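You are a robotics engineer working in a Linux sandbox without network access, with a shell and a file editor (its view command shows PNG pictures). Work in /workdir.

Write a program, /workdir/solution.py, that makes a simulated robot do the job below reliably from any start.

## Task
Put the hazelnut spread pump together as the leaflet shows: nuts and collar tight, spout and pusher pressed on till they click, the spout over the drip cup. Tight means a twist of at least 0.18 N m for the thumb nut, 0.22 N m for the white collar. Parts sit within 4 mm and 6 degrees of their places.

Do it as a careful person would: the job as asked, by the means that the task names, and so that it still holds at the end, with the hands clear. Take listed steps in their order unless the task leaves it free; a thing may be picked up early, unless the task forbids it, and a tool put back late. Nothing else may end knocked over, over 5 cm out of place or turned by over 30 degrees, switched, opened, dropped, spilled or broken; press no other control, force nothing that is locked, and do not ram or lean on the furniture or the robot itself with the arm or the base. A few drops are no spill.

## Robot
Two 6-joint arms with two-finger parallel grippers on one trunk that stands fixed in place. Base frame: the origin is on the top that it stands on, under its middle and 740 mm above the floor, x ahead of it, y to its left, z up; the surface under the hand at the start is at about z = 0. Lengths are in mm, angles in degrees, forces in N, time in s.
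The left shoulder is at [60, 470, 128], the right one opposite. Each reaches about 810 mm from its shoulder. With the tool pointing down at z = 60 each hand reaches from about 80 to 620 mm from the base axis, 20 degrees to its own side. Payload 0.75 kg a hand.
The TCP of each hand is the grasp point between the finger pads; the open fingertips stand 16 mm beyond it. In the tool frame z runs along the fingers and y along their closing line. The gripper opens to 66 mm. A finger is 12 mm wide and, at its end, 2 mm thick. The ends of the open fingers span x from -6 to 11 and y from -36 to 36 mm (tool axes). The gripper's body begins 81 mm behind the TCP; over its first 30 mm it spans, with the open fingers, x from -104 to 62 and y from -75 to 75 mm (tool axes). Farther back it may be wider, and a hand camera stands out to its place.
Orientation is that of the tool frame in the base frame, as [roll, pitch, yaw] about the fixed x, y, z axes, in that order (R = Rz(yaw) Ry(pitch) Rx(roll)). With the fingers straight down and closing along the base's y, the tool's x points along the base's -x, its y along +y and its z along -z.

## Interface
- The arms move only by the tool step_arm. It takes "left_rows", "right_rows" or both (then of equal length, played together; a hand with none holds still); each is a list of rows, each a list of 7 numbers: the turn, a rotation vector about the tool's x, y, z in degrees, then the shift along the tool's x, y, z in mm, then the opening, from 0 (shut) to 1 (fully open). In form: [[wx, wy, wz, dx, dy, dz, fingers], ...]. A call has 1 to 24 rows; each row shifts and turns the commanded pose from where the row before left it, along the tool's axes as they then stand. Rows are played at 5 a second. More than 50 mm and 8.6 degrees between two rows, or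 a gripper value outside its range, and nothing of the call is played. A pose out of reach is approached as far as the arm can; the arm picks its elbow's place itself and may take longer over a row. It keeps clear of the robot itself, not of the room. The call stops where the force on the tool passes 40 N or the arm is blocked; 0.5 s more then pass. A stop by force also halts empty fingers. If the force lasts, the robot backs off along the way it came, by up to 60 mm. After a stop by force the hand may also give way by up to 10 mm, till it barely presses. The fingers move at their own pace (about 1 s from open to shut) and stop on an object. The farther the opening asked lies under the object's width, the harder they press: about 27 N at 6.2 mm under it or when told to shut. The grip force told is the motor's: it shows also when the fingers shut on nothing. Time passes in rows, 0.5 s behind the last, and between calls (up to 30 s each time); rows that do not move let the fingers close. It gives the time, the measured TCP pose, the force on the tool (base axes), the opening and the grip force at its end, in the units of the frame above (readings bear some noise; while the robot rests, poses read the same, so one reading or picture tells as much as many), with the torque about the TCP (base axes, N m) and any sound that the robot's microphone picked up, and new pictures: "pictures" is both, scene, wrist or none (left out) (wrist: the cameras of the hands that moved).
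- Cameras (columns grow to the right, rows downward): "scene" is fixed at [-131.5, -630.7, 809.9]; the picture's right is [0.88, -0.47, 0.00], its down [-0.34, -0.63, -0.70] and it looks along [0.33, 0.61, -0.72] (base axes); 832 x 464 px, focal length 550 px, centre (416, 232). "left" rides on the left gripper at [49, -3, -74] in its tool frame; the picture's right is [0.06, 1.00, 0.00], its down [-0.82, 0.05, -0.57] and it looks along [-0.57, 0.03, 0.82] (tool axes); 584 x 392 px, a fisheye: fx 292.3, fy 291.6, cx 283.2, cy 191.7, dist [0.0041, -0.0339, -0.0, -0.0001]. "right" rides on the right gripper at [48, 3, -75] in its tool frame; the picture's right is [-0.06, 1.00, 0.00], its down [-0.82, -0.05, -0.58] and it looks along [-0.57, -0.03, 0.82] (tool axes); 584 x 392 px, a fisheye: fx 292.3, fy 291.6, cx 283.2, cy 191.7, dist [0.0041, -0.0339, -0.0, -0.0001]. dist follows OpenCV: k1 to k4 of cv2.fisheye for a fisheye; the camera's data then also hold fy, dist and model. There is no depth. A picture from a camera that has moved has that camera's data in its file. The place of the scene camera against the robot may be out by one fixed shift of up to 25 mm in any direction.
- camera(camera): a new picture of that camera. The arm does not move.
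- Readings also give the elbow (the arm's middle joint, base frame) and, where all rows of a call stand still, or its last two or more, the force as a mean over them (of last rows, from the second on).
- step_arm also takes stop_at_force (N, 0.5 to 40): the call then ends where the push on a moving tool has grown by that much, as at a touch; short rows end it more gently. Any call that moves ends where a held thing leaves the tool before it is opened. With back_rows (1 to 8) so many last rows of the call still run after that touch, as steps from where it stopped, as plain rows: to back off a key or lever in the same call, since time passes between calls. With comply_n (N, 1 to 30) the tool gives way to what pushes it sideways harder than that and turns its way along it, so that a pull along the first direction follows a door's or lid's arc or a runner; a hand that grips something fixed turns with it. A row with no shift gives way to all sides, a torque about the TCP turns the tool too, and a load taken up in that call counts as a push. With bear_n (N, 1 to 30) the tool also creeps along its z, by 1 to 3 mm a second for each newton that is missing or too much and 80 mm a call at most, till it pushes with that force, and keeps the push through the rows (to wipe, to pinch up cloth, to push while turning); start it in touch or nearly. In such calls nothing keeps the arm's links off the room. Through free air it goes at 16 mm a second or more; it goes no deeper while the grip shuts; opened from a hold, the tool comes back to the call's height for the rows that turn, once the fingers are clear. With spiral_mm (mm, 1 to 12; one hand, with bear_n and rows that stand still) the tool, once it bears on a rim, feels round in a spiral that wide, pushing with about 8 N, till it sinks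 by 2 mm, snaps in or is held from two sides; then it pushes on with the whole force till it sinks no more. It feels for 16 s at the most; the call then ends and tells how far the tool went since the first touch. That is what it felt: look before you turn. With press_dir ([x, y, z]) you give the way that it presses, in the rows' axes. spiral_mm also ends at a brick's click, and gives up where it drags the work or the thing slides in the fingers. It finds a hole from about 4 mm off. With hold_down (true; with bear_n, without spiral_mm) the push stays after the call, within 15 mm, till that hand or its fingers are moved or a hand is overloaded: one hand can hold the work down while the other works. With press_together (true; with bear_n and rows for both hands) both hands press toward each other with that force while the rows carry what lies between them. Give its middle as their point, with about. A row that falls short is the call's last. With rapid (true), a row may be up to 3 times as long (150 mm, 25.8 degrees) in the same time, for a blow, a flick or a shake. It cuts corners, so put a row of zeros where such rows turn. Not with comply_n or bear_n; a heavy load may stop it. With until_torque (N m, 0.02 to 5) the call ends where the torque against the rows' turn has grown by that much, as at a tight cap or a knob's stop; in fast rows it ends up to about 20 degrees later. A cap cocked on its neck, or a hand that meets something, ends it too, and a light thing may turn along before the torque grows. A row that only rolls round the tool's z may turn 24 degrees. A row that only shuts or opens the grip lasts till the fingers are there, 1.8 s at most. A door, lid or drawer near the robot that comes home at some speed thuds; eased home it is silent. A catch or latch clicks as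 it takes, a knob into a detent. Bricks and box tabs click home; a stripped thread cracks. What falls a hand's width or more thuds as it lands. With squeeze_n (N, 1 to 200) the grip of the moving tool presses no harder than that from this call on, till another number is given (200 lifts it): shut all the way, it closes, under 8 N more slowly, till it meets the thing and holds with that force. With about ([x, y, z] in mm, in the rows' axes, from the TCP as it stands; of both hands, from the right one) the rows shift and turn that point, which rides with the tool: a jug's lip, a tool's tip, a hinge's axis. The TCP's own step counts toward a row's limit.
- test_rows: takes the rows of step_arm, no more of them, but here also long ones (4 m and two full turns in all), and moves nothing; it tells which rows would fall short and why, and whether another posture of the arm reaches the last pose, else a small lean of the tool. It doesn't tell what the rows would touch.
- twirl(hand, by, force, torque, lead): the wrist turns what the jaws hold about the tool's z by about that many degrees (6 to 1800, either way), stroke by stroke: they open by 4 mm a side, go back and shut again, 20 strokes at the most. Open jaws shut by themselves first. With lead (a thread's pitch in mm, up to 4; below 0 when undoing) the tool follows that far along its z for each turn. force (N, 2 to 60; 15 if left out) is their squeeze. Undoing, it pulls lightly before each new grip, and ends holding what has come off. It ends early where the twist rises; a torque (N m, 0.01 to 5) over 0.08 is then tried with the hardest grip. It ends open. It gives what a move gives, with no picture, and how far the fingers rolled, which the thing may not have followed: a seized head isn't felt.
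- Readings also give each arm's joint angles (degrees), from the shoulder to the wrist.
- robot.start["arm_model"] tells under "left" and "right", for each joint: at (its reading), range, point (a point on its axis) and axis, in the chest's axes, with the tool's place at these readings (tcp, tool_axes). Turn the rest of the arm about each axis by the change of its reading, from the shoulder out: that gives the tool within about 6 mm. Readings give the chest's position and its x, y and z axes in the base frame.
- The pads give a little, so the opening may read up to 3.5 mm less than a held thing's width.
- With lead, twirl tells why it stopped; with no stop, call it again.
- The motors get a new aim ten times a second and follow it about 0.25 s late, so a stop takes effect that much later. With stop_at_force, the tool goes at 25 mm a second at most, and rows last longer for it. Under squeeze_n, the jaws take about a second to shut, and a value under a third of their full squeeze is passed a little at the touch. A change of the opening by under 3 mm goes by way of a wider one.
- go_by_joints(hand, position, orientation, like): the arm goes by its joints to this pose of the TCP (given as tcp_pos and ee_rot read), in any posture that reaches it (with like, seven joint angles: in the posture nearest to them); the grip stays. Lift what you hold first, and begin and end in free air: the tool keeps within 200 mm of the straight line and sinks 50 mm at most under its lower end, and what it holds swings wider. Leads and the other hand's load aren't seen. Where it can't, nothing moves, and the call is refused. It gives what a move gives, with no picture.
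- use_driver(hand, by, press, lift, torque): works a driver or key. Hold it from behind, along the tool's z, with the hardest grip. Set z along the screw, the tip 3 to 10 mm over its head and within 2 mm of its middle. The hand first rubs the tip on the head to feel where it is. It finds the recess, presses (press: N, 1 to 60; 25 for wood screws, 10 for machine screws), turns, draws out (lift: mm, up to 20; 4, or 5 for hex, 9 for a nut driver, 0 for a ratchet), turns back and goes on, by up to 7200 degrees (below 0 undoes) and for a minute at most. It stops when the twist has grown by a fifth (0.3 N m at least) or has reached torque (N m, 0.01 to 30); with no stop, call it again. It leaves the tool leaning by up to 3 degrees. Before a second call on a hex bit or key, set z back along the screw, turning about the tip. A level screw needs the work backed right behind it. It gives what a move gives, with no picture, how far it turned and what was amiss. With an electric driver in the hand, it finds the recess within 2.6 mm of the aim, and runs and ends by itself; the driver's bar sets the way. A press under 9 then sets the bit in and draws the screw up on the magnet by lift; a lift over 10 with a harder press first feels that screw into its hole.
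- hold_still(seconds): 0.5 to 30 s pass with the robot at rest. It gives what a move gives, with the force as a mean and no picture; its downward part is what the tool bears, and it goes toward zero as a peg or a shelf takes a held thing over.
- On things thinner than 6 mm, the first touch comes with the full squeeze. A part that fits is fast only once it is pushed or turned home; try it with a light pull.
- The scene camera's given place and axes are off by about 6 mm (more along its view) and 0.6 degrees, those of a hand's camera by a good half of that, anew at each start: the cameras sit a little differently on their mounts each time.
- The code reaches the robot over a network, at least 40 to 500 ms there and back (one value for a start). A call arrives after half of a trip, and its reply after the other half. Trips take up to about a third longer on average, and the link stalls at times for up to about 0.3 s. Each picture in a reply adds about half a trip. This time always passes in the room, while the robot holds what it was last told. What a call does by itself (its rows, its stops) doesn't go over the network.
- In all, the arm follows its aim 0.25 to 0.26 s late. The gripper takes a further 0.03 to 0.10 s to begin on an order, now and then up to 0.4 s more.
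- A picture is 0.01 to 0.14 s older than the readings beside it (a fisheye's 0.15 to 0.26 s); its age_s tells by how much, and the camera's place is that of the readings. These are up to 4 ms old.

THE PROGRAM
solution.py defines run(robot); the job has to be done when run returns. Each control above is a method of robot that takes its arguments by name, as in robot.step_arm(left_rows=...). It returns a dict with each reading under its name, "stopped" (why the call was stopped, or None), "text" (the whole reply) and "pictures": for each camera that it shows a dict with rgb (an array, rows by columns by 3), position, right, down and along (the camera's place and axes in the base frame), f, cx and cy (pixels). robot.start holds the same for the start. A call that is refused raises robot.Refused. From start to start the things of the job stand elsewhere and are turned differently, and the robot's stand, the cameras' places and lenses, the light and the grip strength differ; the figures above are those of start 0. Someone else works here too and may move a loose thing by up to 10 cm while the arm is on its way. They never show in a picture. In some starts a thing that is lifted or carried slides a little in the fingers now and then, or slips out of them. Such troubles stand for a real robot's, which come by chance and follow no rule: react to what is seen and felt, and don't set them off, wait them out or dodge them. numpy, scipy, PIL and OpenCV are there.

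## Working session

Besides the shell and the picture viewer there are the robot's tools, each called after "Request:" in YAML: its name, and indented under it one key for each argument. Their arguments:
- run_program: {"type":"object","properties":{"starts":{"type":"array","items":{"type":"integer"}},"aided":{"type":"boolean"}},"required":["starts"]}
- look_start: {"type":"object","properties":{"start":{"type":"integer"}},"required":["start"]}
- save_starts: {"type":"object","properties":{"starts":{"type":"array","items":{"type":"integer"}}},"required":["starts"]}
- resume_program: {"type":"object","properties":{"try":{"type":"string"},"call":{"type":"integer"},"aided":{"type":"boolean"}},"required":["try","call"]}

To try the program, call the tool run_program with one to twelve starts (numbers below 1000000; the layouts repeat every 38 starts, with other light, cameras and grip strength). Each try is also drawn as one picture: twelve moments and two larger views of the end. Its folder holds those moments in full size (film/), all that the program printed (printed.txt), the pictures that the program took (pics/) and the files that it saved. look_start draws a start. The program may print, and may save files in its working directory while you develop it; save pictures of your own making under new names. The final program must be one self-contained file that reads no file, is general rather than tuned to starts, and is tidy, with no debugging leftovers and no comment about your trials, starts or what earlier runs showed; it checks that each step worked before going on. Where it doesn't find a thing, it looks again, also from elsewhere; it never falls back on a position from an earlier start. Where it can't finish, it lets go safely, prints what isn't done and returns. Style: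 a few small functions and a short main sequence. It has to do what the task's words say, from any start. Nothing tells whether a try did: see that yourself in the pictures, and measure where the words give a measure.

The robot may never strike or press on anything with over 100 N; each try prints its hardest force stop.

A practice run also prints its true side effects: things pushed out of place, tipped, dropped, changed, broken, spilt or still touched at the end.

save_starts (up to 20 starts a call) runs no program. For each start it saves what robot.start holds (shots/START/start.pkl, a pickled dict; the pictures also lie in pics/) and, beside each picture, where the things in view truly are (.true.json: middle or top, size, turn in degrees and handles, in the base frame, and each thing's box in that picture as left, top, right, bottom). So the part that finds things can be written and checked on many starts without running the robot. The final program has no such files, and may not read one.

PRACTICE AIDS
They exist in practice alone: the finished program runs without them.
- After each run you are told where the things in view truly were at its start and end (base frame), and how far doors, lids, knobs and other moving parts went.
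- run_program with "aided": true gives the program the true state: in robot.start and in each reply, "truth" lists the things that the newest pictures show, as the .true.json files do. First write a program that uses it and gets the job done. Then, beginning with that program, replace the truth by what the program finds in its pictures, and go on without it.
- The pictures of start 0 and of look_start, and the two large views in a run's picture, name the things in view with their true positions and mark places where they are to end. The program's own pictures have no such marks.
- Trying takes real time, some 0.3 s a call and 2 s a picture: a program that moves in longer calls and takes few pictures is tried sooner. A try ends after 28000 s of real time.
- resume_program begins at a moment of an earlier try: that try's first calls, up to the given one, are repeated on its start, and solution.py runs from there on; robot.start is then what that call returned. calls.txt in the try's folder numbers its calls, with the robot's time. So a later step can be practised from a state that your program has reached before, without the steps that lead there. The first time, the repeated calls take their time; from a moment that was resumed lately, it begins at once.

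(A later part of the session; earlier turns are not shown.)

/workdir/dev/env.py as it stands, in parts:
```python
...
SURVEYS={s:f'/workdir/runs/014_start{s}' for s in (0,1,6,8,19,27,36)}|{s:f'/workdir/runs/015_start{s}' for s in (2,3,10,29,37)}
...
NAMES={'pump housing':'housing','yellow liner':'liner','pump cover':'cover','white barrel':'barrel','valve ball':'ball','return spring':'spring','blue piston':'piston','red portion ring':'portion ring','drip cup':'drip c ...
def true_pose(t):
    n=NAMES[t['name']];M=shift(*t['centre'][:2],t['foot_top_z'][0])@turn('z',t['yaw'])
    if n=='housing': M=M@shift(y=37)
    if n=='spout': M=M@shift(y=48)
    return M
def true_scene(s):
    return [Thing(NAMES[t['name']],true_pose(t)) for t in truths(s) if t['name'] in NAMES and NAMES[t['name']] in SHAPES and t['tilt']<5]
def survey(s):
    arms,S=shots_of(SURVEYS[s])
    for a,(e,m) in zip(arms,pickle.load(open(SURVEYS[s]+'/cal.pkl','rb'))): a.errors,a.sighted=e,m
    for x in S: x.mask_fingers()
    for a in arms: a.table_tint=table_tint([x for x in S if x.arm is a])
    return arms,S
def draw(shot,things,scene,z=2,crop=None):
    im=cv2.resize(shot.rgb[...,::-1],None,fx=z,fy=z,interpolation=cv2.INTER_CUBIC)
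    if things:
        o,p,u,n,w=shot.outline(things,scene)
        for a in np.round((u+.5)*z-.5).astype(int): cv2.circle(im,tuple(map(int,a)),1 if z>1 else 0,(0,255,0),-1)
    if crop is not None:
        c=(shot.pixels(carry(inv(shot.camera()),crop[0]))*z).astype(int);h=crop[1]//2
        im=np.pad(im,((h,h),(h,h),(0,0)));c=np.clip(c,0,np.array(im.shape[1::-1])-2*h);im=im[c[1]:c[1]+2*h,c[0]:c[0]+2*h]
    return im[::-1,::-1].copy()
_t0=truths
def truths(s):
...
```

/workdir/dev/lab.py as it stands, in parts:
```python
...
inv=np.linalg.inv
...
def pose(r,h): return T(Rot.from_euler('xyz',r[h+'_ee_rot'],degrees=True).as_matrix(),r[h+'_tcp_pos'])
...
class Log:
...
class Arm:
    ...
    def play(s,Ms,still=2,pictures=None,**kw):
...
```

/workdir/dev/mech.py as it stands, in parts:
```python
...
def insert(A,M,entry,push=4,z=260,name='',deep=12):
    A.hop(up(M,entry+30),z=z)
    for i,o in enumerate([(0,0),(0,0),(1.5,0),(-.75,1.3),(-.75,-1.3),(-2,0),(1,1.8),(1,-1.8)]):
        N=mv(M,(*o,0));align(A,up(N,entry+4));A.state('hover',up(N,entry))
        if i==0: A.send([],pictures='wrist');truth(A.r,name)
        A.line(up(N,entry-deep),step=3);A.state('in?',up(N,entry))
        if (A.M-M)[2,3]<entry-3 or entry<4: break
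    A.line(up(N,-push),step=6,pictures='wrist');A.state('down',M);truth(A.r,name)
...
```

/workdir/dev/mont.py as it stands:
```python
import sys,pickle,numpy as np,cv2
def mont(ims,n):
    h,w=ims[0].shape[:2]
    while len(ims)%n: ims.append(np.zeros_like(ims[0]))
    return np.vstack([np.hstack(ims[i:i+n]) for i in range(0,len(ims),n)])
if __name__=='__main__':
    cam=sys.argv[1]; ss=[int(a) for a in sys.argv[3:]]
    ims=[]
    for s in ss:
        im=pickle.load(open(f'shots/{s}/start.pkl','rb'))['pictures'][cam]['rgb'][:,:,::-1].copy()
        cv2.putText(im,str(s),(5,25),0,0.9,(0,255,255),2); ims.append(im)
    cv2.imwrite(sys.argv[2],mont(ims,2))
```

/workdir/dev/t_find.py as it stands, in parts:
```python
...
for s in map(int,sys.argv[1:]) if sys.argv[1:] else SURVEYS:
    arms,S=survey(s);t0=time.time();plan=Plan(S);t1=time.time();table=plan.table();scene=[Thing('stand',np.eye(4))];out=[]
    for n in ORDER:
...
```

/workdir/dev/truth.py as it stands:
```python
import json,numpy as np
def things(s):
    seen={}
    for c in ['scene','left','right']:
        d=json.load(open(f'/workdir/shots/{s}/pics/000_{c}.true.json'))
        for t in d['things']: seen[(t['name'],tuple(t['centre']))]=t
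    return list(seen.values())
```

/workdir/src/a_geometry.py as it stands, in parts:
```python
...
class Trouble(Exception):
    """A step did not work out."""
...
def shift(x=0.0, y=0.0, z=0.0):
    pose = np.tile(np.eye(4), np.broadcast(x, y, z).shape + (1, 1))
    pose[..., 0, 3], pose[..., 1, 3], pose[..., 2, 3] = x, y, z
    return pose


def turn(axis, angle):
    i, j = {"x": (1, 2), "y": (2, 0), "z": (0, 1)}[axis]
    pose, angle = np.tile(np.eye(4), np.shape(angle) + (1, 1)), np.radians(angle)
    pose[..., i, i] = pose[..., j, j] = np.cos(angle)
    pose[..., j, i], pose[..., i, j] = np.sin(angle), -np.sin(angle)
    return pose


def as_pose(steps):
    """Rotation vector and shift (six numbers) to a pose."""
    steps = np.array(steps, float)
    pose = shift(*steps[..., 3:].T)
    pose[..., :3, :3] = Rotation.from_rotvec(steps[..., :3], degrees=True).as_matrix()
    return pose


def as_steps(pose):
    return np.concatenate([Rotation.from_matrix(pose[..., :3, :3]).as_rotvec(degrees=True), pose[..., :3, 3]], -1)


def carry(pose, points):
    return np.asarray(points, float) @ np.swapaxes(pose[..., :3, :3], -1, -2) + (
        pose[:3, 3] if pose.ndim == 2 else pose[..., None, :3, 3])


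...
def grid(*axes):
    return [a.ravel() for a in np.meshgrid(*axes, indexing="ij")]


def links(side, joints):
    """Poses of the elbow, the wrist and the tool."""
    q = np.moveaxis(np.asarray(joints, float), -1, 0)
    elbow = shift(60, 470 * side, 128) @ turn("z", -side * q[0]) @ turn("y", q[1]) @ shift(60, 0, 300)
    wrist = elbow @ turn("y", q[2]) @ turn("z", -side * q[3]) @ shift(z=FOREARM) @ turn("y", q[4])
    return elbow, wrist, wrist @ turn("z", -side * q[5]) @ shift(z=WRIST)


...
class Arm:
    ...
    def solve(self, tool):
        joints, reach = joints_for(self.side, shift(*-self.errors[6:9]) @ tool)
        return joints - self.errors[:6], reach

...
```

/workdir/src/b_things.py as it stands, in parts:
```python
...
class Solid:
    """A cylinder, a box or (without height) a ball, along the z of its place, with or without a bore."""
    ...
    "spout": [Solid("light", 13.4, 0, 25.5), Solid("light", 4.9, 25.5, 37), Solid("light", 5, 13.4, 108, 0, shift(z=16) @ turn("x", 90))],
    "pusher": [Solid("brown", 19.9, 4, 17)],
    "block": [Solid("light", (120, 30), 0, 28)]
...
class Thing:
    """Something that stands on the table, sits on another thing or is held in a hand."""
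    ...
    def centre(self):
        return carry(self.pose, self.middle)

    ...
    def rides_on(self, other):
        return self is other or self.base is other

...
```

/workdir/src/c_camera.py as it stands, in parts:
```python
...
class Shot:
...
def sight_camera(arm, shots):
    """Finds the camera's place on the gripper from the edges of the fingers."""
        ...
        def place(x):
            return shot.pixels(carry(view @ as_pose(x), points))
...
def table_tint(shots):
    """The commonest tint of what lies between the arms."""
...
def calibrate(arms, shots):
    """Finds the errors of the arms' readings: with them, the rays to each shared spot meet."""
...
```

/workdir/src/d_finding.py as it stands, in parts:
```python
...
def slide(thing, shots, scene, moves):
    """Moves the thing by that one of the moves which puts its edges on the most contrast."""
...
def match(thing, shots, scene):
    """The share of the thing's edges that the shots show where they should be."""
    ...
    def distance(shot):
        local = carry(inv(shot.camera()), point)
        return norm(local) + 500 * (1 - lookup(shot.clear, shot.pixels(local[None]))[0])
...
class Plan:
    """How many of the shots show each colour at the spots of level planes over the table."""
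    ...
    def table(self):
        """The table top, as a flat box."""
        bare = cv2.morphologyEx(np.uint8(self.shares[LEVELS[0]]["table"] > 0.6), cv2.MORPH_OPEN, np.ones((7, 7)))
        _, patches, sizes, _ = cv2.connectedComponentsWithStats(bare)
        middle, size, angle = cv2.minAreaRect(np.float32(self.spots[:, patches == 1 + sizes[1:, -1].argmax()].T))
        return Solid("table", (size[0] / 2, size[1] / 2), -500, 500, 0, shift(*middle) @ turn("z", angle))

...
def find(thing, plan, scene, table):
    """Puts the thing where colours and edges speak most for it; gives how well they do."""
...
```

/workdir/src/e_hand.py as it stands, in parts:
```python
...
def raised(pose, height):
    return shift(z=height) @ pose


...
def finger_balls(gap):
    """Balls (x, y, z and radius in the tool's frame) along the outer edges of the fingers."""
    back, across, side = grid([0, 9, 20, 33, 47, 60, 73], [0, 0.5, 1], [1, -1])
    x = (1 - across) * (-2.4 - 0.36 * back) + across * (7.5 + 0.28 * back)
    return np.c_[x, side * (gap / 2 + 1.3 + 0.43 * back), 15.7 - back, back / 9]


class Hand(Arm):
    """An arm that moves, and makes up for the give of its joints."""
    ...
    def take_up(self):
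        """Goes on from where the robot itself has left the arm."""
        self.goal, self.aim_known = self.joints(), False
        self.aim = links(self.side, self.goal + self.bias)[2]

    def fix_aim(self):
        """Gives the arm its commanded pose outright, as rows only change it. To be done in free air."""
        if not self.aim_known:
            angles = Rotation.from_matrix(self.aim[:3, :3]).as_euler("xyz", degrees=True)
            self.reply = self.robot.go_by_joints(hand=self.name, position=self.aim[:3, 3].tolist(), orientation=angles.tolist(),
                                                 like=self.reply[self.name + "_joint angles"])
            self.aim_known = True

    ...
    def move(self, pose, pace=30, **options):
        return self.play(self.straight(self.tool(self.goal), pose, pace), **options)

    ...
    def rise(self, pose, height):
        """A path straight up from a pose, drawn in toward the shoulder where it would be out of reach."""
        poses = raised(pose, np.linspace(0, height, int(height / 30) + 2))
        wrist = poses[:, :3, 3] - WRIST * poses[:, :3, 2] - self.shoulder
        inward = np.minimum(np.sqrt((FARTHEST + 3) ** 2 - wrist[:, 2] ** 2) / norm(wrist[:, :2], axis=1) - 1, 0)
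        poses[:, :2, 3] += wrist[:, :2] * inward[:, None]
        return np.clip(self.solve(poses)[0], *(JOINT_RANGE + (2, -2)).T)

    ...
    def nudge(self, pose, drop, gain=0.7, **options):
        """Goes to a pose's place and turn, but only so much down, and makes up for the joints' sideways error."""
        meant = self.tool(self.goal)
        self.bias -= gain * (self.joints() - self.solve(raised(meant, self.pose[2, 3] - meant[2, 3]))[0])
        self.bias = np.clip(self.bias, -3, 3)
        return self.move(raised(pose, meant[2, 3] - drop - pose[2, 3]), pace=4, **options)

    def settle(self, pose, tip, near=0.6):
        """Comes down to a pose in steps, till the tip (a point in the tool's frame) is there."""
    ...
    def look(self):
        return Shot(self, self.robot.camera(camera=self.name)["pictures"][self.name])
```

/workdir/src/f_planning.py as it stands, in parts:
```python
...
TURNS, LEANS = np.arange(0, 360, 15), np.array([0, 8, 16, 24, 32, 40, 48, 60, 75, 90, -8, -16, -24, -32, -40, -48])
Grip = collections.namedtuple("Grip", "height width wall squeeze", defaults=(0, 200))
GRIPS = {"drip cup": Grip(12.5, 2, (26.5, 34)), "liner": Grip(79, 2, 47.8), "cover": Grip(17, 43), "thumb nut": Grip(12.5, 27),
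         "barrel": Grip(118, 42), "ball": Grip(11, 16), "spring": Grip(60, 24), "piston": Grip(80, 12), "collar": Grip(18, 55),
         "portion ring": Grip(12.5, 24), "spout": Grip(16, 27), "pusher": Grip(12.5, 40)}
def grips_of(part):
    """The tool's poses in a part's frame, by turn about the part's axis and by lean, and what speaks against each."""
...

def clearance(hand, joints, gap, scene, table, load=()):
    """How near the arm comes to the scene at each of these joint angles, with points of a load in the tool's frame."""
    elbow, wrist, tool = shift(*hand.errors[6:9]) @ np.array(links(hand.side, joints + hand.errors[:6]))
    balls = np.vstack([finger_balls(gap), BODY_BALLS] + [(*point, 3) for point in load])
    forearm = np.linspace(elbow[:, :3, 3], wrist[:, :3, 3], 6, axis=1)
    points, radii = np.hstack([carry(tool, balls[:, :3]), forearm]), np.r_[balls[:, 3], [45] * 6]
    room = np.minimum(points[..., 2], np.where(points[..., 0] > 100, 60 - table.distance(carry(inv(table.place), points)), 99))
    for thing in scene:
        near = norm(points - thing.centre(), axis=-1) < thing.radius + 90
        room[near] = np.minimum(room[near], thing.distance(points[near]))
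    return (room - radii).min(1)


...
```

```bash
cd /workdir; python3 - <<'E'
s=open('src/f_planning.py').read()
s=s[:s.index('def clearance')]+'''class Bench:
    """The robot's hands and all that is known of the table."""

    def __init__(self, robot):
        self.robot, self.hands = robot, [Hand(robot, name) for name in SIDES]
        self.scene, self.table = [Thing("stand", np.eye(4))], None

    def named(self, name):
        return [thing for thing in self.scene if thing.name == name]

    def clearance(self, hand, joints, gap, apart=None, load=()):
        """How near the arm, with points of a load in the tool's frame, comes to anything at each of these joint angles."""
        elbow, wrist, tool = shift(*hand.errors[6:9]) @ np.array(links(hand.side, joints + hand.errors[:6]))
        balls = np.vstack([finger_balls(gap), BODY_BALLS] + [(*point, 3) for point in load])
        forearm = np.linspace(elbow[:, :3, 3], wrist[:, :3, 3], 6, axis=1)
        points, radii = np.hstack([carry(tool, balls[:, :3]), forearm]), np.r_[balls[:, 3], [45] * 6]
        walls = np.where(points[..., 0] > 100, 60 - self.table.distance(carry(inv(self.table.place), points)), 99)
        room = np.minimum(3 * points[..., 2] - 2 * radii, walls)
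        for thing in self.scene:
            near = norm(points - thing.centre(), axis=-1) < thing.radius + 90
            if thing is not apart and near.any():
                room[near] = np.minimum(room[near], thing.distance(points[near]))
        return (room - radii).min(1)

    def strain(self, hand, part, tools, lift, gap):
        """What speaks against each of these tool poses, to be reached from so much above; infinite where one won't do."""
        cost = np.where(abs(tools[..., 2, 1]) < 0.15, 0.0, np.inf)
        for height in (lift, lift / 2, 0):
            joints, reach = hand.solve(raised(tools, height))
            cost[((joints < WORK_RANGE[:, 0]) | (joints > WORK_RANGE[:, 1])).any(-1) | (reach > FARTHEST)] = np.inf
            left = np.isfinite(cost)
            if left.any():
                room = self.clearance(hand, joints[left], gap, part)
                cost[left] += (np.where(room < 0.5, np.inf, 3 / (1 + abs(room))) + (np.maximum(reach[left] - 555, 0) / 45) ** 2
                               + (joints[left, 3] / 120) ** 2 + (joints[left, 5] / 250) ** 2)
        return cost

    def choose_grip(self, part, start, end, lift):
        """The cost, hand, grip and end pose (of all that look alike) for taking a part from one pose to another."""
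        grips, cost = grips_of(part)
        width, best = GRIPS[part.name].width, (np.inf, None, None, None)
        alike = range(len(TURNS)) if part.round else [0] if part.name == "spout" else [0, len(TURNS) // 2]
        for hand in self.hands:
            taking = cost + self.strain(hand, part, start @ grips, 45, min(width + APPROACH_GAP, WIDEST))
            if np.isfinite(taking).any():
                leaving = self.strain(hand, part, end @ grips, lift, min(width + RELEASE_GAP, WIDEST))
                both = np.array([taking + np.roll(leaving, -k, 0) for k in alike])
                k, i, j = np.unravel_index(both.argmin(), both.shape)
                best = min(best, (both.min(), hand, grips[i, j], end @ turn("z", TURNS[alike[k]])), key=lambda b: b[0])
        return best

    def go_above(self, hand, pose):
        """Takes a hand up, over everything, and to above a pose."""
        start, load = hand.tool(hand.goal), carry(hand.load.place, hand.load.hull[::9]) if hand.load else np.zeros((0, 3))
        low = np.vstack([finger_balls(hand.gap())[:, :3], BODY_BALLS[:, :3] * 1.2, load])
        ways = []
        for height, tuck in itertools.product(OVER_ALL + np.arange(0, 161, 40), (0, 0.5, 1)):
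            up, down = (hand.rise(p, max(height - carry(p, low)[:, 2].min(), 0)) for p in (start, pose))
            between = (up[-1] + down[-1]) / 2
            between += tuck * (REST - between) * (0, 1, 1, 0, 1, 0)
            across = np.vstack([hand.arc(up[-1], between), hand.arc(between, down[-1])])
            ways.append((self.clearance(hand, np.vstack([up[-1:], across]), hand.gap(), hand.load, load).min(), up, across))
            if ways[-1][0] > 25:
                break
        room, up, across = max(ways, key=lambda way: way[0])
        note("go_above", hand.name, len(ways), room)  # dev
        if room < 3 or not hand.play(up, still=0):
            raise Trouble("there is no free way for the hand")
        hand.fix_aim()
        if not hand.play(across, still=3):
            raise Trouble("the hand has met something")

    def go_down(self, hand, pose):
        """Takes a hand from above a pose down to it."""
        if not hand.play(hand.rise(pose, max(hand.tool(hand.goal)[2, 3] - pose[2, 3], 0))[-2::-1], still=3):
            raise Trouble("the hand has met something")

    def park(self, hand):
        if abs(hand.goal - REST).max() > 3:
            self.go_above(hand, hand.tool(REST))
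'''
s=s.replace('Grip = coll','WORK_RANGE = np.array([(-25, 125), (-60, 66), (6, 165), (-120, 120), (15, 122), (-171, 171)])\nAPPROACH_GAP, RELEASE_GAP = 18, 10\nGrip = coll')
open('src/f_planning.py','w').write(s)
E
cat > src/g_looking.py <<'E'
# ---------------------------------------------------------------- keeping track of things

SURVEY = np.array([REST, (20, -5, 75, -10, 90, -90), (25, 5, 65, -20, 120, -110), (45, -10, 80, -15, 100, -110),
                   (65, 5, 70, -30, 95, -110), (72, -10, 80, -20, 110, -55), (80, -20, 90, 0, 115, 20), (50, 5, 65, 20, 115, 40),
                   (15, 10, 60, 30, 120, 60), (30, -10, 85, 25, 115, 25), (40, -20, 90, 0, 110, -45), (20, -10, 80, 5, 120, -45),
                   (15, -20, 90, -5, 115, -20)])
EASIEST_FIRST = ["housing", "leaflet", "liner", "block", "cover", "barrel", "collar", "drip cup", "pusher", "portion ring",
                 "thumb nut", "thumb nut", "piston", "spout", "spring"]
BALL_REST = shift(93, 0, 27)
IN_HAND, IN_VIEW = (2, 5, 4, 3, 0.8, 3), (0.25, 0.25, 1, 3, 3, 1.5)


def look_over_table(bench):
    """Pictures of the whole table, by one hand after the other."""
    shots = []
    for hand in bench.hands:
        for joints in SURVEY:
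            hand.play(hand.arc(hand.goal, joints), still=4)
            shots.append(hand.look())
        hand.play(hand.arc(hand.goal, REST))
    return shots


def survey(bench):
    """Calibrates the arms and finds all things."""
    for hand in bench.hands:
        hand.play(np.vstack([hand.arc(hand.goal, drawn_in := np.r_[hand.goal[0], REST[1:]]), hand.arc(drawn_in, REST)]))
        hand.fix_aim()
    shots = look_over_table(bench)
    for hand in bench.hands:
        sight_camera(hand, [shot for shot in shots if shot.arm is hand])
    calibrate(bench.hands, shots)
    for hand in bench.hands:
        hand.table_tint = table_tint([shot for shot in shots if shot.arm is hand])
    plan = Plan(shots)
    bench.table = plan.table()
    for name in EASIEST_FIRST:
        thing = Thing(name)
        merit = find(thing, plan, bench.scene, bench.table)
        note(name, round(merit, 2), thing.pose[:3, 3], thing.pose[2, 2])  # dev
        bench.scene.append(thing)
    bench.scene.append(Thing("ball", bench.named("block")[0].pose @ BALL_REST))


def level(thing):
    """Puts a thing that stands upright flat on the table again."""
    thing.put(shift(*thing.pose[:2, 3]) @ turn("z", np.degrees(np.arctan2(thing.pose[1, 0], thing.pose[0, 0]))))


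def measure_on_table(bench, thing, shot, reach=8):
    """Finds a thing anew close to where it was; tells how well it matches there."""
    slide(thing, [shot], bench.scene, shift(*grid(*[np.linspace(-reach, reach, 17)] * 2)))
    fit([shot], bench.scene, [(thing, shift(*thing.centre()), ON_TABLE)], slack=RIGID)
    return match(thing, [shot], bench.scene)


def measure_load(bench, hand, shot):
    """Finds how the load sits in the fingers; tells how well it matches."""
    pivot = hand.pose @ GRIP_POINT
    steps = grid([0], np.arange(-6, 6.1, 2), [0], np.arange(-4, 4.1), [0], np.arange(-4, 8.1))
    slide(hand.load, [shot], bench.scene, pivot @ as_pose(np.transpose(steps)) @ inv(pivot))
    spread = fit([shot], bench.scene, [(hand.load, pivot, IN_HAND)], slack=RIGID)[0]
    note("load spread", spread)  # dev
    return match(hand.load, [shot], bench.scene)


def measure_pump(bench, shot):
    """Finds the pump as this shot has it, so that the arm's remaining errors drop out; tells how well it matches."""
    housing = bench.named("housing")[0]
    level(housing)
    spread = fit([shot], bench.scene, [(housing, housing.pose @ shift(z=100), IN_VIEW)], slack=RIGID, passes=(5, 3, 2, 1.5, 1, 1))[0]
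    note("pump spread", spread)  # dev
    return match(housing, [shot], bench.scene)
E
cat > src/h_handling.py <<'E'
# ---------------------------------------------------------------- handling parts

def moved_by(before, part):
    return norm(carry(before, part.hull) - carry(part.pose, part.hull), axis=1).max()


def take(bench, hand, part, grip):
    """Grips a part and lifts it."""
    _, width, _, squeeze = GRIPS[part.name]
    hand.opening, tip = min(width + APPROACH_GAP, WIDEST), GRIP_POINT[:3, 3]
    bench.go_above(hand, raised(part.pose @ grip, 45))
    for height in (None, 45, 0):
        if height == 45:
            bench.go_down(hand, raised(part.pose @ grip, height))
        elif height == 0:
            hand.settle(raised(part.pose @ grip, 26), tip, near=1.5)
            hand.settle(part.pose @ grip, tip, near=1)
        before, shot = part.pose, hand.look()
        merit = measure_on_table(bench, part, shot)
        note("look", height, round(merit, 2), part.pose[:3, 3] - before[:3, 3], shot=shot, things=[part])  # dev
    hand.grip(0, squeeze_n=squeeze)
    hand.play()
    note("gap", hand.gap(), (inv(part.pose @ grip) @ hand.pose)[:3, 3])  # dev
    sideways = (inv(grip) @ inv(part.pose) @ hand.pose)[1, 3]
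    part.put(shift(*hand.pose[:3, 1] * sideways) @ part.pose, hand)
    hand.load = part
    hand.move(raised(hand.tool(hand.goal), 55), pace=15, still=3)
    before, shot = part.place, hand.look()
    merit = measure_load(bench, hand, shot)
    note("load", round(merit, 2), as_steps(inv(GRIP_POINT) @ part.place @ inv(before) @ GRIP_POINT), shot=shot, things=[part])  # dev


def hold_over(bench, hand, seat, height):
    """Brings the load to that height over its seat in the pump and lines it up by sight; gives the tool's pose at the seat."""
    part, housing = hand.load, bench.named("housing")[0]
    bench.go_above(hand, raised(housing.pose @ seat @ inv(part.place), height + 25))
    for above in (None, 25, 0):
        tool = housing.pose @ seat @ inv(part.place)
        if above:
            bench.go_down(hand, raised(tool, height + above))
        elif above == 0:
            hand.settle(raised(tool, height), part.place[:3, 3], near=1)
        before, stood, shot = part.place, housing.pose, hand.look()
        merits = measure_load(bench, hand, shot), measure_pump(bench, shot)
        note("over", above, np.round(merits, 2), "load", as_steps(inv(before) @ part.place), "pump", as_steps(inv(stood @ seat) @ housing.pose @ seat), shot=shot, things=[t for t in bench.scene if t.rides_on(housing)] + [part])  # dev
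    return housing.pose @ seat @ inv(part.place)


def lower(hand, tool, entry, end):
    """Lowers the load from above the height where it enters to the end, as far as it goes; tells how far it is short."""
    tip = hand.load.place[:3, 3]
    hand.settle(raised(tool, entry + 2.5), tip)
    lead = hand.pose[2, 3] - hand.tool(hand.goal)[2, 3]
    while True:
        height = hand.pose[2, 3] - tool[2, 3]
        held_up = hand.pose[2, 3] - hand.tool(hand.goal)[2, 3] - lead
        note("  lower", round(height, 1), round(held_up, 1), (carry(hand.pose, tip) - carry(tool, tip))[:2], hand.reply[hand.name + "_ft_force"], hand.gap())  # dev
        if held_up > 8 or (height < end + 1 and held_up > 3) or height < end - 2:
            return height - end
        hand.nudge(tool, 3 if height > entry - 8 else min(max(height - end - 3, 3), 12), gain=0.5 if height > entry else 0)


def let_go(bench, hand, base):
    part = hand.load
    part.put(part.pose, base)
    hand.load = None
    hand.grip(GRIPS[part.name].width + RELEASE_GAP, squeeze_n=200)
    hand.move(raised(hand.tool(hand.goal), 60), pace=12, still=3)
E
cat > dev/harness.py <<'E'
"""Runs the src modules with logging (development only)."""
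import sys,glob,pickle,time,os,traceback,hashlib
sys.path.insert(0,'/workdir/dev')
for f in sorted(glob.glob('/workdir/src/*.py')): exec(compile(open(f).read(),f,'exec'))
from lab import Log,load
exec(open('/workdir/dev/common.py').read())
np.set_printoptions(precision=1,suppress=True,linewidth=200)
LOG=[];DEV=dict(n=0,bench=None,calls=0,truth=[])
class Rec(Log):
    def __getattr__(s,n):
        g=Log.__getattr__(s,n)
        def f(**kw):
            r=g(**kw);DEV['calls']+=1
            if r.get('truth'): DEV['truth']=r['truth']
            ex=[l for l in r['text'].split('\n') if l.startswith(('sound','heard')) or 'click' in l or 'thud' in l or 'crack' in l]
            if ex: print('   SOUND',DEV['calls'],ex)
            return r
        return f
def note(*a,shot=None,things=()):
    a=[round(float(x),2) if isinstance(x,(float,np.floating)) else x for x in a]
    if shot is not None:
        DEV['n']+=1;a=[f"<{DEV['n']}>"]+a;im=draw(shot,list(things),DEV['bench'].scene);cv2.imwrite(f"n{DEV['n']:03d}.jpg",im,[1,92])
        for t in things[-1:]: a.append(true_note(t))
    print(f"[{DEV['calls']}]",*a,flush=True)
def true_note(t):
    T=[x for x in DEV['truth'] if NAMES.get(x['name'])==t.name]
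    if not T: return ''
    x=min(T,key=lambda x:norm(x['centre']-t.centre()));H=[h for h in DEV['truth'] if 'housing' in h['name']];B=DEV['bench'].named('housing')[0]
    if H and norm((t.centre()-B.pose[:3,3])[:2])<150 and (t.base is not None):
        Hp=true_pose(H[0]);return f"| rel: mine {carry(inv(B.pose),t.centre())} tilt {np.degrees(np.arccos(min(1,t.pose[2,2]))):.1f} true {carry(inv(Hp),x['centre'])} tilt {x['tilt']} yaw {(x['yaw']-H[0]['yaw']+180)%360-180} z {x['foot_top_z']}"
    return f"| mine-true {t.centre()-x['centre']} tilt {np.degrees(np.arccos(min(1,t.pose[2,2]))):.1f}/{x['tilt']}"
def save(bench,name):
    r=bench.robot;bench.robot=None
    for h in bench.hands: h.robot=None;h.reply={k:v for k,v in h.reply.items() if k!='pictures'}
    idx={id(o):i for i,o in enumerate(bench.hands+bench.scene)}
    st=dict(calls=DEV['calls'],table=(bench.table.size,bench.table.place),hands=[{k:(idx.get(id(v)) if k=='load' else v) for k,v in h.__dict__.items()} for h in bench.hands],scene=[(t.name,idx.get(id(t.base)),t.place) for t in bench.scene])
    pickle.dump(st,open(name,'wb'));bench.robot=r
    for h in bench.hands: h.robot=r
    print('saved',name,'at call',DEV['calls'])
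def restore(robot,name):
    st=pickle.load(open(name,'rb'));b=Bench.__new__(Bench);b.robot=robot;b.hands=[Hand.__new__(Hand) for _ in SIDES];b.scene=[Thing(n,p) for n,_,p in st['scene']];O=b.hands+b.scene
    for t,(_,i,_) in zip(b.scene,st['scene']): t.base=None if i is None else O[i]
    for h,d in zip(b.hands,st['hands']): h.__dict__.update(d);h.robot=robot;h.load=None if d['load'] is None else O[d['load']]
    b.table=Solid('table',st['table'][0],-500,500,0,st['table'][1]);DEV['bench']=b;DEV['calls']=st['calls'];return b
def begin(robot):
    """A bench at the start; the survey is taken from an earlier run of the same start where there is one."""
    key='/workdir/dev/cache/'+hashlib.md5(str([np.round(robot.start['pictures'][h]['f'],2) for h in SIDES]).encode()).hexdigest()[:8]+'.pkl'
    if os.path.exists(key):
        b=restore(robot,key);DEV['calls']=0
        for h in b.hands:
            h.reply=robot.start;h.bias=np.zeros(6);h.take_up();d=np.r_[h.goal[0],REST[1:]];h.play(np.vstack([h.arc(h.goal,d),h.arc(d,REST)]));h.fix_aim()
    else:
        DEV['bench']=b=Bench(robot);survey(b);save(b,key);save(b,'survey.pkl')
    return b
E
mkdir -p dev/cache; python3 - <<'E'
s=open('/workdir/dev/env.py').read()
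a=s.index('NAMES={');b=s.index('def true_scene');c=s.index('def draw(');d=s.index('_t0=truths')
open('/workdir/dev/common.py','w').write(s[a:b]+s[c:d])
s=s[:a]+"exec(open('/workdir/dev/common.py').read())\ndef note(*a,**k): pass\nLOG=[]\n"+s[b:c].replace('def survey(s)','def surveyed(s)')+s[d:]
open('/workdir/dev/env.py','w').write(s)
E
sed -i 's/=survey(/=surveyed(/' dev/t_*.py
cat > dev/notes.py <<'E'
import sys,cv2,numpy as np,glob
from mont import mont
ks=eval('list(np.r_['+sys.argv[2]+'])');ims=[];z=float(sys.argv[3]) if len(sys.argv)>3 else .75
for k in ks:
    im=cv2.imread(f'/workdir/runs/{sys.argv[1]}/n{k:03d}.jpg')
    if im is None: continue
    im=cv2.resize(im[120:,284:884],None,fx=z,fy=z,interpolation=cv2.INTER_AREA);cv2.putText(im,str(k),(5,22),0,.7,(0,255,255),2);ims.append(im)
cv2.imwrite('/tmp/a.png',mont(ims,min(len(ims),int(1850/(600*z)))))
E
cat > solution.py <<'E'
exec(open('/workdir/dev/harness.py').read())
def put(b,name,seat,entry,end=0,k=0):
    part=b.named(name)[k];H=b.named('housing')[0];t=time.time()
    cost,hand,grip,at=b.choose_grip(part,part.pose,raised(H.pose@seat,end),entry-end+30);seat=raised(inv(H.pose)@at,-end)
    note('==',name,cost,hand.name,hand.solve(part.pose@grip),hand.solve(at@grip),'lean',np.degrees(np.arcsin(-grip[2,0])),time.time()-t)
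    for h in b.hands:
        if h is not hand: b.park(h)
    take(b,hand,part,grip);tool=hold_over(b,hand,seat,entry+10);short=lower(hand,tool,entry,end);return hand,part,tool
def done(b,hand,part):
    let_go(b,hand,b.named('housing')[0]);note('left',shot=hand.look(),things=[part]);save(b,part.name.split()[-1]+'.pkl')
def run(robot):
    robot=Rec(robot);b=begin(robot)
    done(b,*put(b,'drip cup',shift(0,-102,7),2)[:2])
    done(b,*put(b,'liner',shift(0,0,13.5),69)[:2])
    done(b,*put(b,'cover',shift(0,0,107),20)[:2])
    hand,part,tool=put(b,'thumb nut',shift(72,0,113),14);note('on',shot=hand.look(),things=[part]);save(b,'nut_on.pkl')
E
cd dev; python3 - <<'E'
from env import *
class R: start=load(SURVEYS[0])[0][2]
b=Bench(R);b.scene+=true_scene(0);b.table=Solid('table',(414,590),-500,500,0,shift(274,22));H=b.named('housing')[0]
for n,seat,l in (('drip cup',shift(0,-102,7),30),('liner',shift(0,0,13.5),99),('cover',shift(z=107),50),('thumb nut',shift(72,0,113),44),('spout',shift(z=178),40),('ball',shift(z=146),30)):
    t=time.time();p=b.named(n)[0];c,h,g,e=b.choose_grip(p,p.pose,H.pose@seat,l);print(n,c,h.name,h.solve(p.pose@g),h.solve(e@g),np.isfinite(grips_of(p)[1]).sum(),time.time()-t)
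E
```

```text
drip cup 1.8561800434845122 left (array([ 23.3 ,  -1.48, 136.08,   7.4 ,  39.12, -41.19]), np.float64(280.9143884236635)) (array([ 64.86,  29.15,  87.59,   3.16,  55.74, -20.75]), np.float64(476.6044902179396)) 128 0.45728540420532227
liner 1.49204624149063 left (array([ 30.87,  10.9 , 103.92,   0.52,  57.19,  -3.38]), np.float64(418.6195390282325)) (array([49.72, 30.8 , 69.99, -3.64, 72.03, 26.62]), np.float64(528.2218598191226)) 768 0.5536439418792725
cover 0.9700088206114554 left (array([ 78.34,   5.03, 126.34,   7.53,  42.7 , -44.93]), np.float64(325.4673210457511)) (array([53.72, 34.62, 57.39, -2.06, 80.26, 14.93]), np.float64(557.607128160689)) 344 0.32526326179504395
thumb nut 2.038510825618371 left (array([ 46.16, -23.48, 161.5 ,   1.11,  17.99,  -1.82]), np.float64(155.97163681524435)) (array([56.87, 36.44, 56.74, -1.31, 62.85,  3.22]), np.float64(558.9487002543706)) 384 0.18186473846435547
spout 3.3108406071637164 right (array([ 46.3 ,  43.08,  68.75, -34.81,  63.88,  89.83]), np.float64(531.3988281822582)) (array([ 51.82,  30.72,  55.98,  16.48,  65.6 , -32.31]), np.float64(560.4887306755863)) 373 0.1161963939666748
ball 2.822826410348936 right (array([ 32.74, -10.13, 143.06,  -8.89,  23.57,  16.15]), np.float64(247.73796373486513)) (array([57.81, 34.44, 54.21, -2.99, 67.53,  7.37]), np.float64(563.9682605417515)) 384 0.20765423774719238
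```

Request:
run_program:
  starts: [0]
  aided: true

```text
start 0: the program crashed; ended at 91 s after 58 calls; force stops 0; side effects: none; picture: runs/017_start0/film.png
truly, at the start (base frame, mm): pump housing middle [352.0, 30.0, 64.0], turned -84.0 degrees; yellow liner middle [389.0, 216.0, 47.0], turned 101.0 degrees; pump cover middle [110.0, 141.0, 12.0], turned 17.0 degrees; white barrel middle [154.0, 4.0, 61.0], turned -124.0 degrees; valve ball middle [326.0, -314.0, 35.0], turned -96.0 degrees; return spring middle [254.0, -417.0, 35.0], turned 163.0 degrees; blue piston middle [153.0, -173.0, 46.0], turned 83.0 degrees; red portion ring middle [-21.0, -202.0, 8.0], turned -115.0 degrees; drip cup middle [341.0, 355.0, 9.0], turned 121.0 degrees; thumb nut middle [211.0, 311.0, 8.0], turned -92.0 degrees; thumb nut middle [125.0, 263.0, 8.0], turned -43.0 degrees; white collar middle [159.0, -344.0, 14.0], turned 118.0 degrees; steel spout middle [531.0, -95.0, 18.0], turned 166.0 degrees; brown pusher middle [165.0, -243.0, 11.0], turned -156.0 degrees; draining block middle [336.0, -221.0, 14.0], turned -96.0 degrees; pump leaflet middle [589.0, 315.0, 133.0], turned -90.0 degrees
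truly, at the end (base frame, mm): pump housing middle [352.0, 30.0, 64.0], turned -84.0 degrees; yellow liner middle [389.0, 216.0, 47.0], turned 101.0 degrees; pump cover middle [110.0, 141.0, 12.0], turned 17.0 degrees; white barrel middle [154.0, 4.0, 61.0], turned -124.0 degrees; valve ball middle [326.0, -314.0, 35.0], turned -96.0 degrees; return spring middle [254.0, -417.0, 35.0], turned 163.0 degrees; blue piston middle [153.0, -173.0, 46.0], turned 83.0 degrees; red portion ring middle [-21.0, -202.0, 8.0], turned -115.0 degrees; drip cup middle [341.0, 355.0, 9.0], turned 121.0 degrees; thumb nut middle [211.0, 311.0, 8.0], turned -92.0 degrees; thumb nut middle [125.0, 263.0, 8.0], turned -43.0 degrees; white collar middle [159.0, -344.0, 14.0], turned 118.0 degrees; steel spout middle [531.0, -95.0, 18.0], turned 166.0 degrees; brown pusher middle [165.0, -243.0, 11.0], turned -156.0 degrees; draining block middle [336.0, -221.0, 14.0], turned -96.0 degrees; pump leaflet middle [589.0, 315.0, 133.0], turned -90.0 degrees
[58] housing 0.39 [390.6  29.1   0. ] 1.0
[58] leaflet 0.4 [593.1 307.8   0.8] 1.0
[58] liner 0.44 [393. 211.   0.] 1.0
[58] block 0.69 [ 335.2 -223.3    0. ] 1.0
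[58] cover 0.45 [113.5 139.4  -0. ] 1.0
[58] barrel 0.46 [155.2   2.8   0. ] 1.0
[58] collar 0.69 [ 157.1 -344.2   -0. ] 1.0
[58] drip cup 0.44 [345.8 352.4  -0. ] 1.0
[58] pusher 0.43 [ 163.7 -242.3   -4. ] 1.0
[58] portion ring 0.62 [ -21.2 -200.1   -0. ] 1.0
[58] thumb nut 0.66 [214.8 307.6  -0. ] 1.0
[58] thumb nut 0.61 [128.7 261.1  -0. ] 1.0
[58] piston 0.38 [ 152.8 -172.4    0. ] 1.0
[58] spout 0.44 [ 517.7 -146.5   -0. ] 1.0
[58] spring 0.47 [ 251.4 -417.7    0. ] 1.0
saved /workdir/dev/cache/f300fcd5.pkl at call 58
saved survey.pkl at call 58
[58] == drip cup 1.84 left (array([ 23.4,  -0.3, 134.5,   5.5,  41.9, -44.4]), np.float64(287.74722052892986)) (array([ 64.8,  30. ,  86. ,   1.3,  58.7, -23.9]), np.float64(481.189356685116)) lean 8.0 0.41
[58] go_above left 15 -12.0
Traceback (most recent call last):
  File "solution.py", line 13, in run
    done(b,*put(b,'drip cup',shift(0,-102,7),2)[:2])
            ~~~^^^^^^^^^^^^^^^^^^^^^^^^^^^^^^^^
  File "solution.py", line 8, in put
    take(b,hand,part,grip);tool=hold_over(b,hand,seat,entry+10);short=lower(hand,tool,entry,end);return hand,part,tool
    ~~~~^^^^^^^^^^^^^^^^^^
  File "/workdir/src/h_handling.py", line 11, in take
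    bench.go_above(hand, raised(part.pose @ grip, 45))
    ~~~~~~~~~~~~~~^^^^^^^^^^^^^^^^^^^^^^^^^^^^^^^^^^^^
  File "/workdir/src/f_planning.py", line 93, in go_above
    raise Trouble("there is no free way for the hand")
<run_path>.Trouble: there is no free way for the hand
```

```bash
cd /workdir; sed -i 's/"pusher": \[Solid("brown", 19.9, 4, 17)\]/"pusher": [Solid("brown", 19.9, 4, 17), Solid("brown", 8, 0, 4)]/' src/b_things.py; cd dev; python3 - <<'E'
exec(open('harness.py').read())
b=restore(None,'/workdir/runs/017_start0/survey.pkl');h=b.hands[0];print(h.goal,b.table.size,b.table.place[:3,3])
p=b.named('pusher')[0];p.place=raised(p.place,4);save(b,'/workdir/dev/cache/f300fcd5.pkl')
sc=b.scene
for t in sc:
    b.scene=[t];print(t.name,b.clearance(h,np.array([REST,[23.4,-12,110,5,70,-44]]),66))
E
```

```text
[ 15. -25.  95.   5. 120. -45.] (413.99993896484375, 589.9998779296875) [274.  22.   0.]
saved /workdir/dev/cache/f300fcd5.pkl at call 58
stand [-12.  54.]
housing [-12.  54.]
leaflet [-12.  54.]
liner [-12.  54.]
block [-12.  54.]
cover [-12.  54.]
barrel [-12.  54.]
collar [-12.  54.]
drip cup [-12.  54.]
pusher [-12.  54.]
portion ring [-12.  54.]
thumb nut [-12.  54.]
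thumb nut [-12.  54.]
piston [-12.  54.]
spout [-12.  54.]
spring [-12.  54.]
ball [-12.  54.]
```

```bash
cd /workdir; sed -i 's/-500, 500, 0, shift(\*middle)/-5000, 5000, 0, shift(*middle)/' src/d_finding.py; sed -i 's/-500,500,0/-5000,5000,0/' dev/harness.py
```

```text
(no output)
```

Request:
run_program:
  starts: [0]
  aided: true

```text
start 0: the program crashed; ended at 188 s after 141 calls; force stops 0; side effects: none; picture: runs/018_start0/film.png
truly, at the start (base frame, mm): pump housing middle [352.0, 30.0, 64.0], turned -84.0 degrees; yellow liner middle [389.0, 216.0, 47.0], turned 101.0 degrees; pump cover middle [110.0, 141.0, 12.0], turned 17.0 degrees; white barrel middle [154.0, 4.0, 61.0], turned -124.0 degrees; valve ball middle [326.0, -314.0, 35.0], turned -96.0 degrees; return spring middle [254.0, -417.0, 35.0], turned 163.0 degrees; blue piston middle [153.0, -173.0, 46.0], turned 83.0 degrees; red portion ring middle [-21.0, -202.0, 8.0], turned -115.0 degrees; drip cup middle [341.0, 355.0, 9.0], turned 121.0 degrees; thumb nut middle [211.0, 311.0, 8.0], turned -92.0 degrees; thumb nut middle [125.0, 263.0, 8.0], turned -43.0 degrees; white collar middle [159.0, -344.0, 14.0], turned 118.0 degrees; steel spout middle [531.0, -95.0, 18.0], turned 166.0 degrees; brown pusher middle [165.0, -243.0, 11.0], turned -156.0 degrees; draining block middle [336.0, -221.0, 14.0], turned -96.0 degrees; pump leaflet middle [589.0, 315.0, 133.0], turned -90.0 degrees
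truly, at the end (base frame, mm): pump housing middle [352.0, 30.0, 64.0], turned -84.0 degrees; yellow liner middle [389.0, 33.0, 60.0], turned 57.0 degrees; pump cover middle [394.0, 33.0, 129.0], turned 93.0 degrees; white barrel middle [154.0, 4.0, 61.0], turned -124.0 degrees; valve ball middle [326.0, -314.0, 35.0], turned -96.0 degrees; return spring middle [254.0, -417.0, 35.0], turned 163.0 degrees; blue piston middle [153.0, -173.0, 46.0], turned 83.0 degrees; red portion ring middle [-21.0, -202.0, 8.0], turned -115.0 degrees; drip cup middle [287.0, 24.0, 16.0], turned 96.0 degrees; thumb nut middle [211.0, 311.0, 8.0], turned -92.0 degrees; thumb nut middle [125.0, 263.0, 8.0], turned -43.0 degrees; white collar middle [159.0, -344.0, 14.0], turned 118.0 degrees; steel spout middle [531.0, -95.0, 18.0], turned 166.0 degrees; brown pusher middle [165.0, -243.0, 11.0], turned -156.0 degrees; draining block middle [336.0, -221.0, 14.0], turned -96.0 degrees; pump leaflet middle [589.0, 315.0, 133.0], turned -90.0 degrees
 0.3 -0.3 -0. ] | mine-true [ 2.7 -2.5 -0. ] tilt 0.0/0
[116] gap 43.4 [-0.2  0.2  0.5]
[118] load spread [0.2 0.2 0.1 0.1 0.1 0.2]
[118] <20> load 0.48 [-1.2 -0.9  0.6 -0.2  0.1  2.1] | mine-true [ 2.3 -3.9 -1.6] tilt 1.2/2
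[118] go_above left 1 37.74
[121] load spread [0.1 0.1 0.1 0.1 0.1 0.2]
[121] pump spread [0.2 0.2 0.6 1.3 0.7 1.4]
[121] <21> over None [0.5 0.7] load [ 0.4  0.7 -1.1  0.1  0.9 -2.2] pump [-0.1  0.1  0.1  0.9 -1.5 -0.1] | rel: mine [ -8.5  -3.8 178.9] tilt 0.9 true [ -7.5  -3.  180. ] tilt 1 yaw 178.0 z [167.0, 193.0]
[123] load spread [0.1 0.1 0.1 0.1 0.1 0.2]
[123] pump spread [0.2 0.2 0.7 1.3 0.9 1.4]
[123] <22> over 25 [0.5 0.7] load [0.1 0.  0.  0.  0.1 0.1] pump [ 0.   0.   0.  -0.2  0.1  0.2] | rel: mine [ -9.6   0.1 177.4] tilt 1.2 true [ -9.2   0.2 179. ] tilt 1 yaw -180.0 z [165.0, 193.0]
[127] settled 4 [0.9 0.3 1. ]
[128] load spread [0.2 0.1 0.1 0.1 0.1 0.2]
[128] pump spread [0.2 0.2 0.7 1.4 0.8 1.4]
[128] <23> over 0 [0.5 0.7] load [-0.1 -0.1 -0.   0.  -0.   0. ] pump [-0.  -0.   0.1  0.4 -0.5 -0.1] | rel: mine [  0.2   0.4 150.1] tilt 0.1 true [  1.    1.1 152. ] tilt 0 yaw 179.0 z [139.0, 164.0]
[134] settled 6 [ 0.7 -0.2 -2.5]
[134]   lower 20.0 0.0 [ 0.7 -0.2] [-0.1, -1.8, -1.9] 43.4
[135]   lower 19.0 2.0 [ 1.3 -1. ] [4.7, -8.9, 4.1] 43.4
[136]   lower 18.7 4.7 [ 1.7 -1.2] [6.5, -10.7, 7.7] 43.4
[137]   lower 18.6 7.6 [ 1.9 -1.5] [6.0, -9.8, 10.2] 43.4
[138]   lower 18.6 10.6 [ 2.4 -1.9] [5.4, -9.4, 10.9] 43.4
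[141] <24> left | rel: mine [  1.9   2.  137.6] tilt 1.1 true [  1.4   5.1 129. ] tilt 11 yaw 177.0 z [99.0, 159.0]
saved cover.pkl at call 141
Traceback (most recent call last):
  File "solution.py", line 16, in run
    hand,part,tool=put(b,'thumb nut',shift(72,0,113),14);note('on',shot=hand.look(),things=[part]);save(b,'nut_on.pkl')
                   ~~~^^^^^^^^^^^^^^^^^^^^^^^^^^^^^^^^^^
  File "solution.py", line 4, in put
    cost,hand,grip,at=b.choose_grip(part,part.pose,raised(H.pose@seat,end),entry-end+30);seat=raised(inv(H.pose)@at,-end)
                                                                                                     ~~~~~~~~~~~^~~
ValueError: matmul: Input operand 1 does not have enough dimensions (has 0, gufunc core with signature (n?,k),(k,m?)->(n?,m?) requires 1)
```

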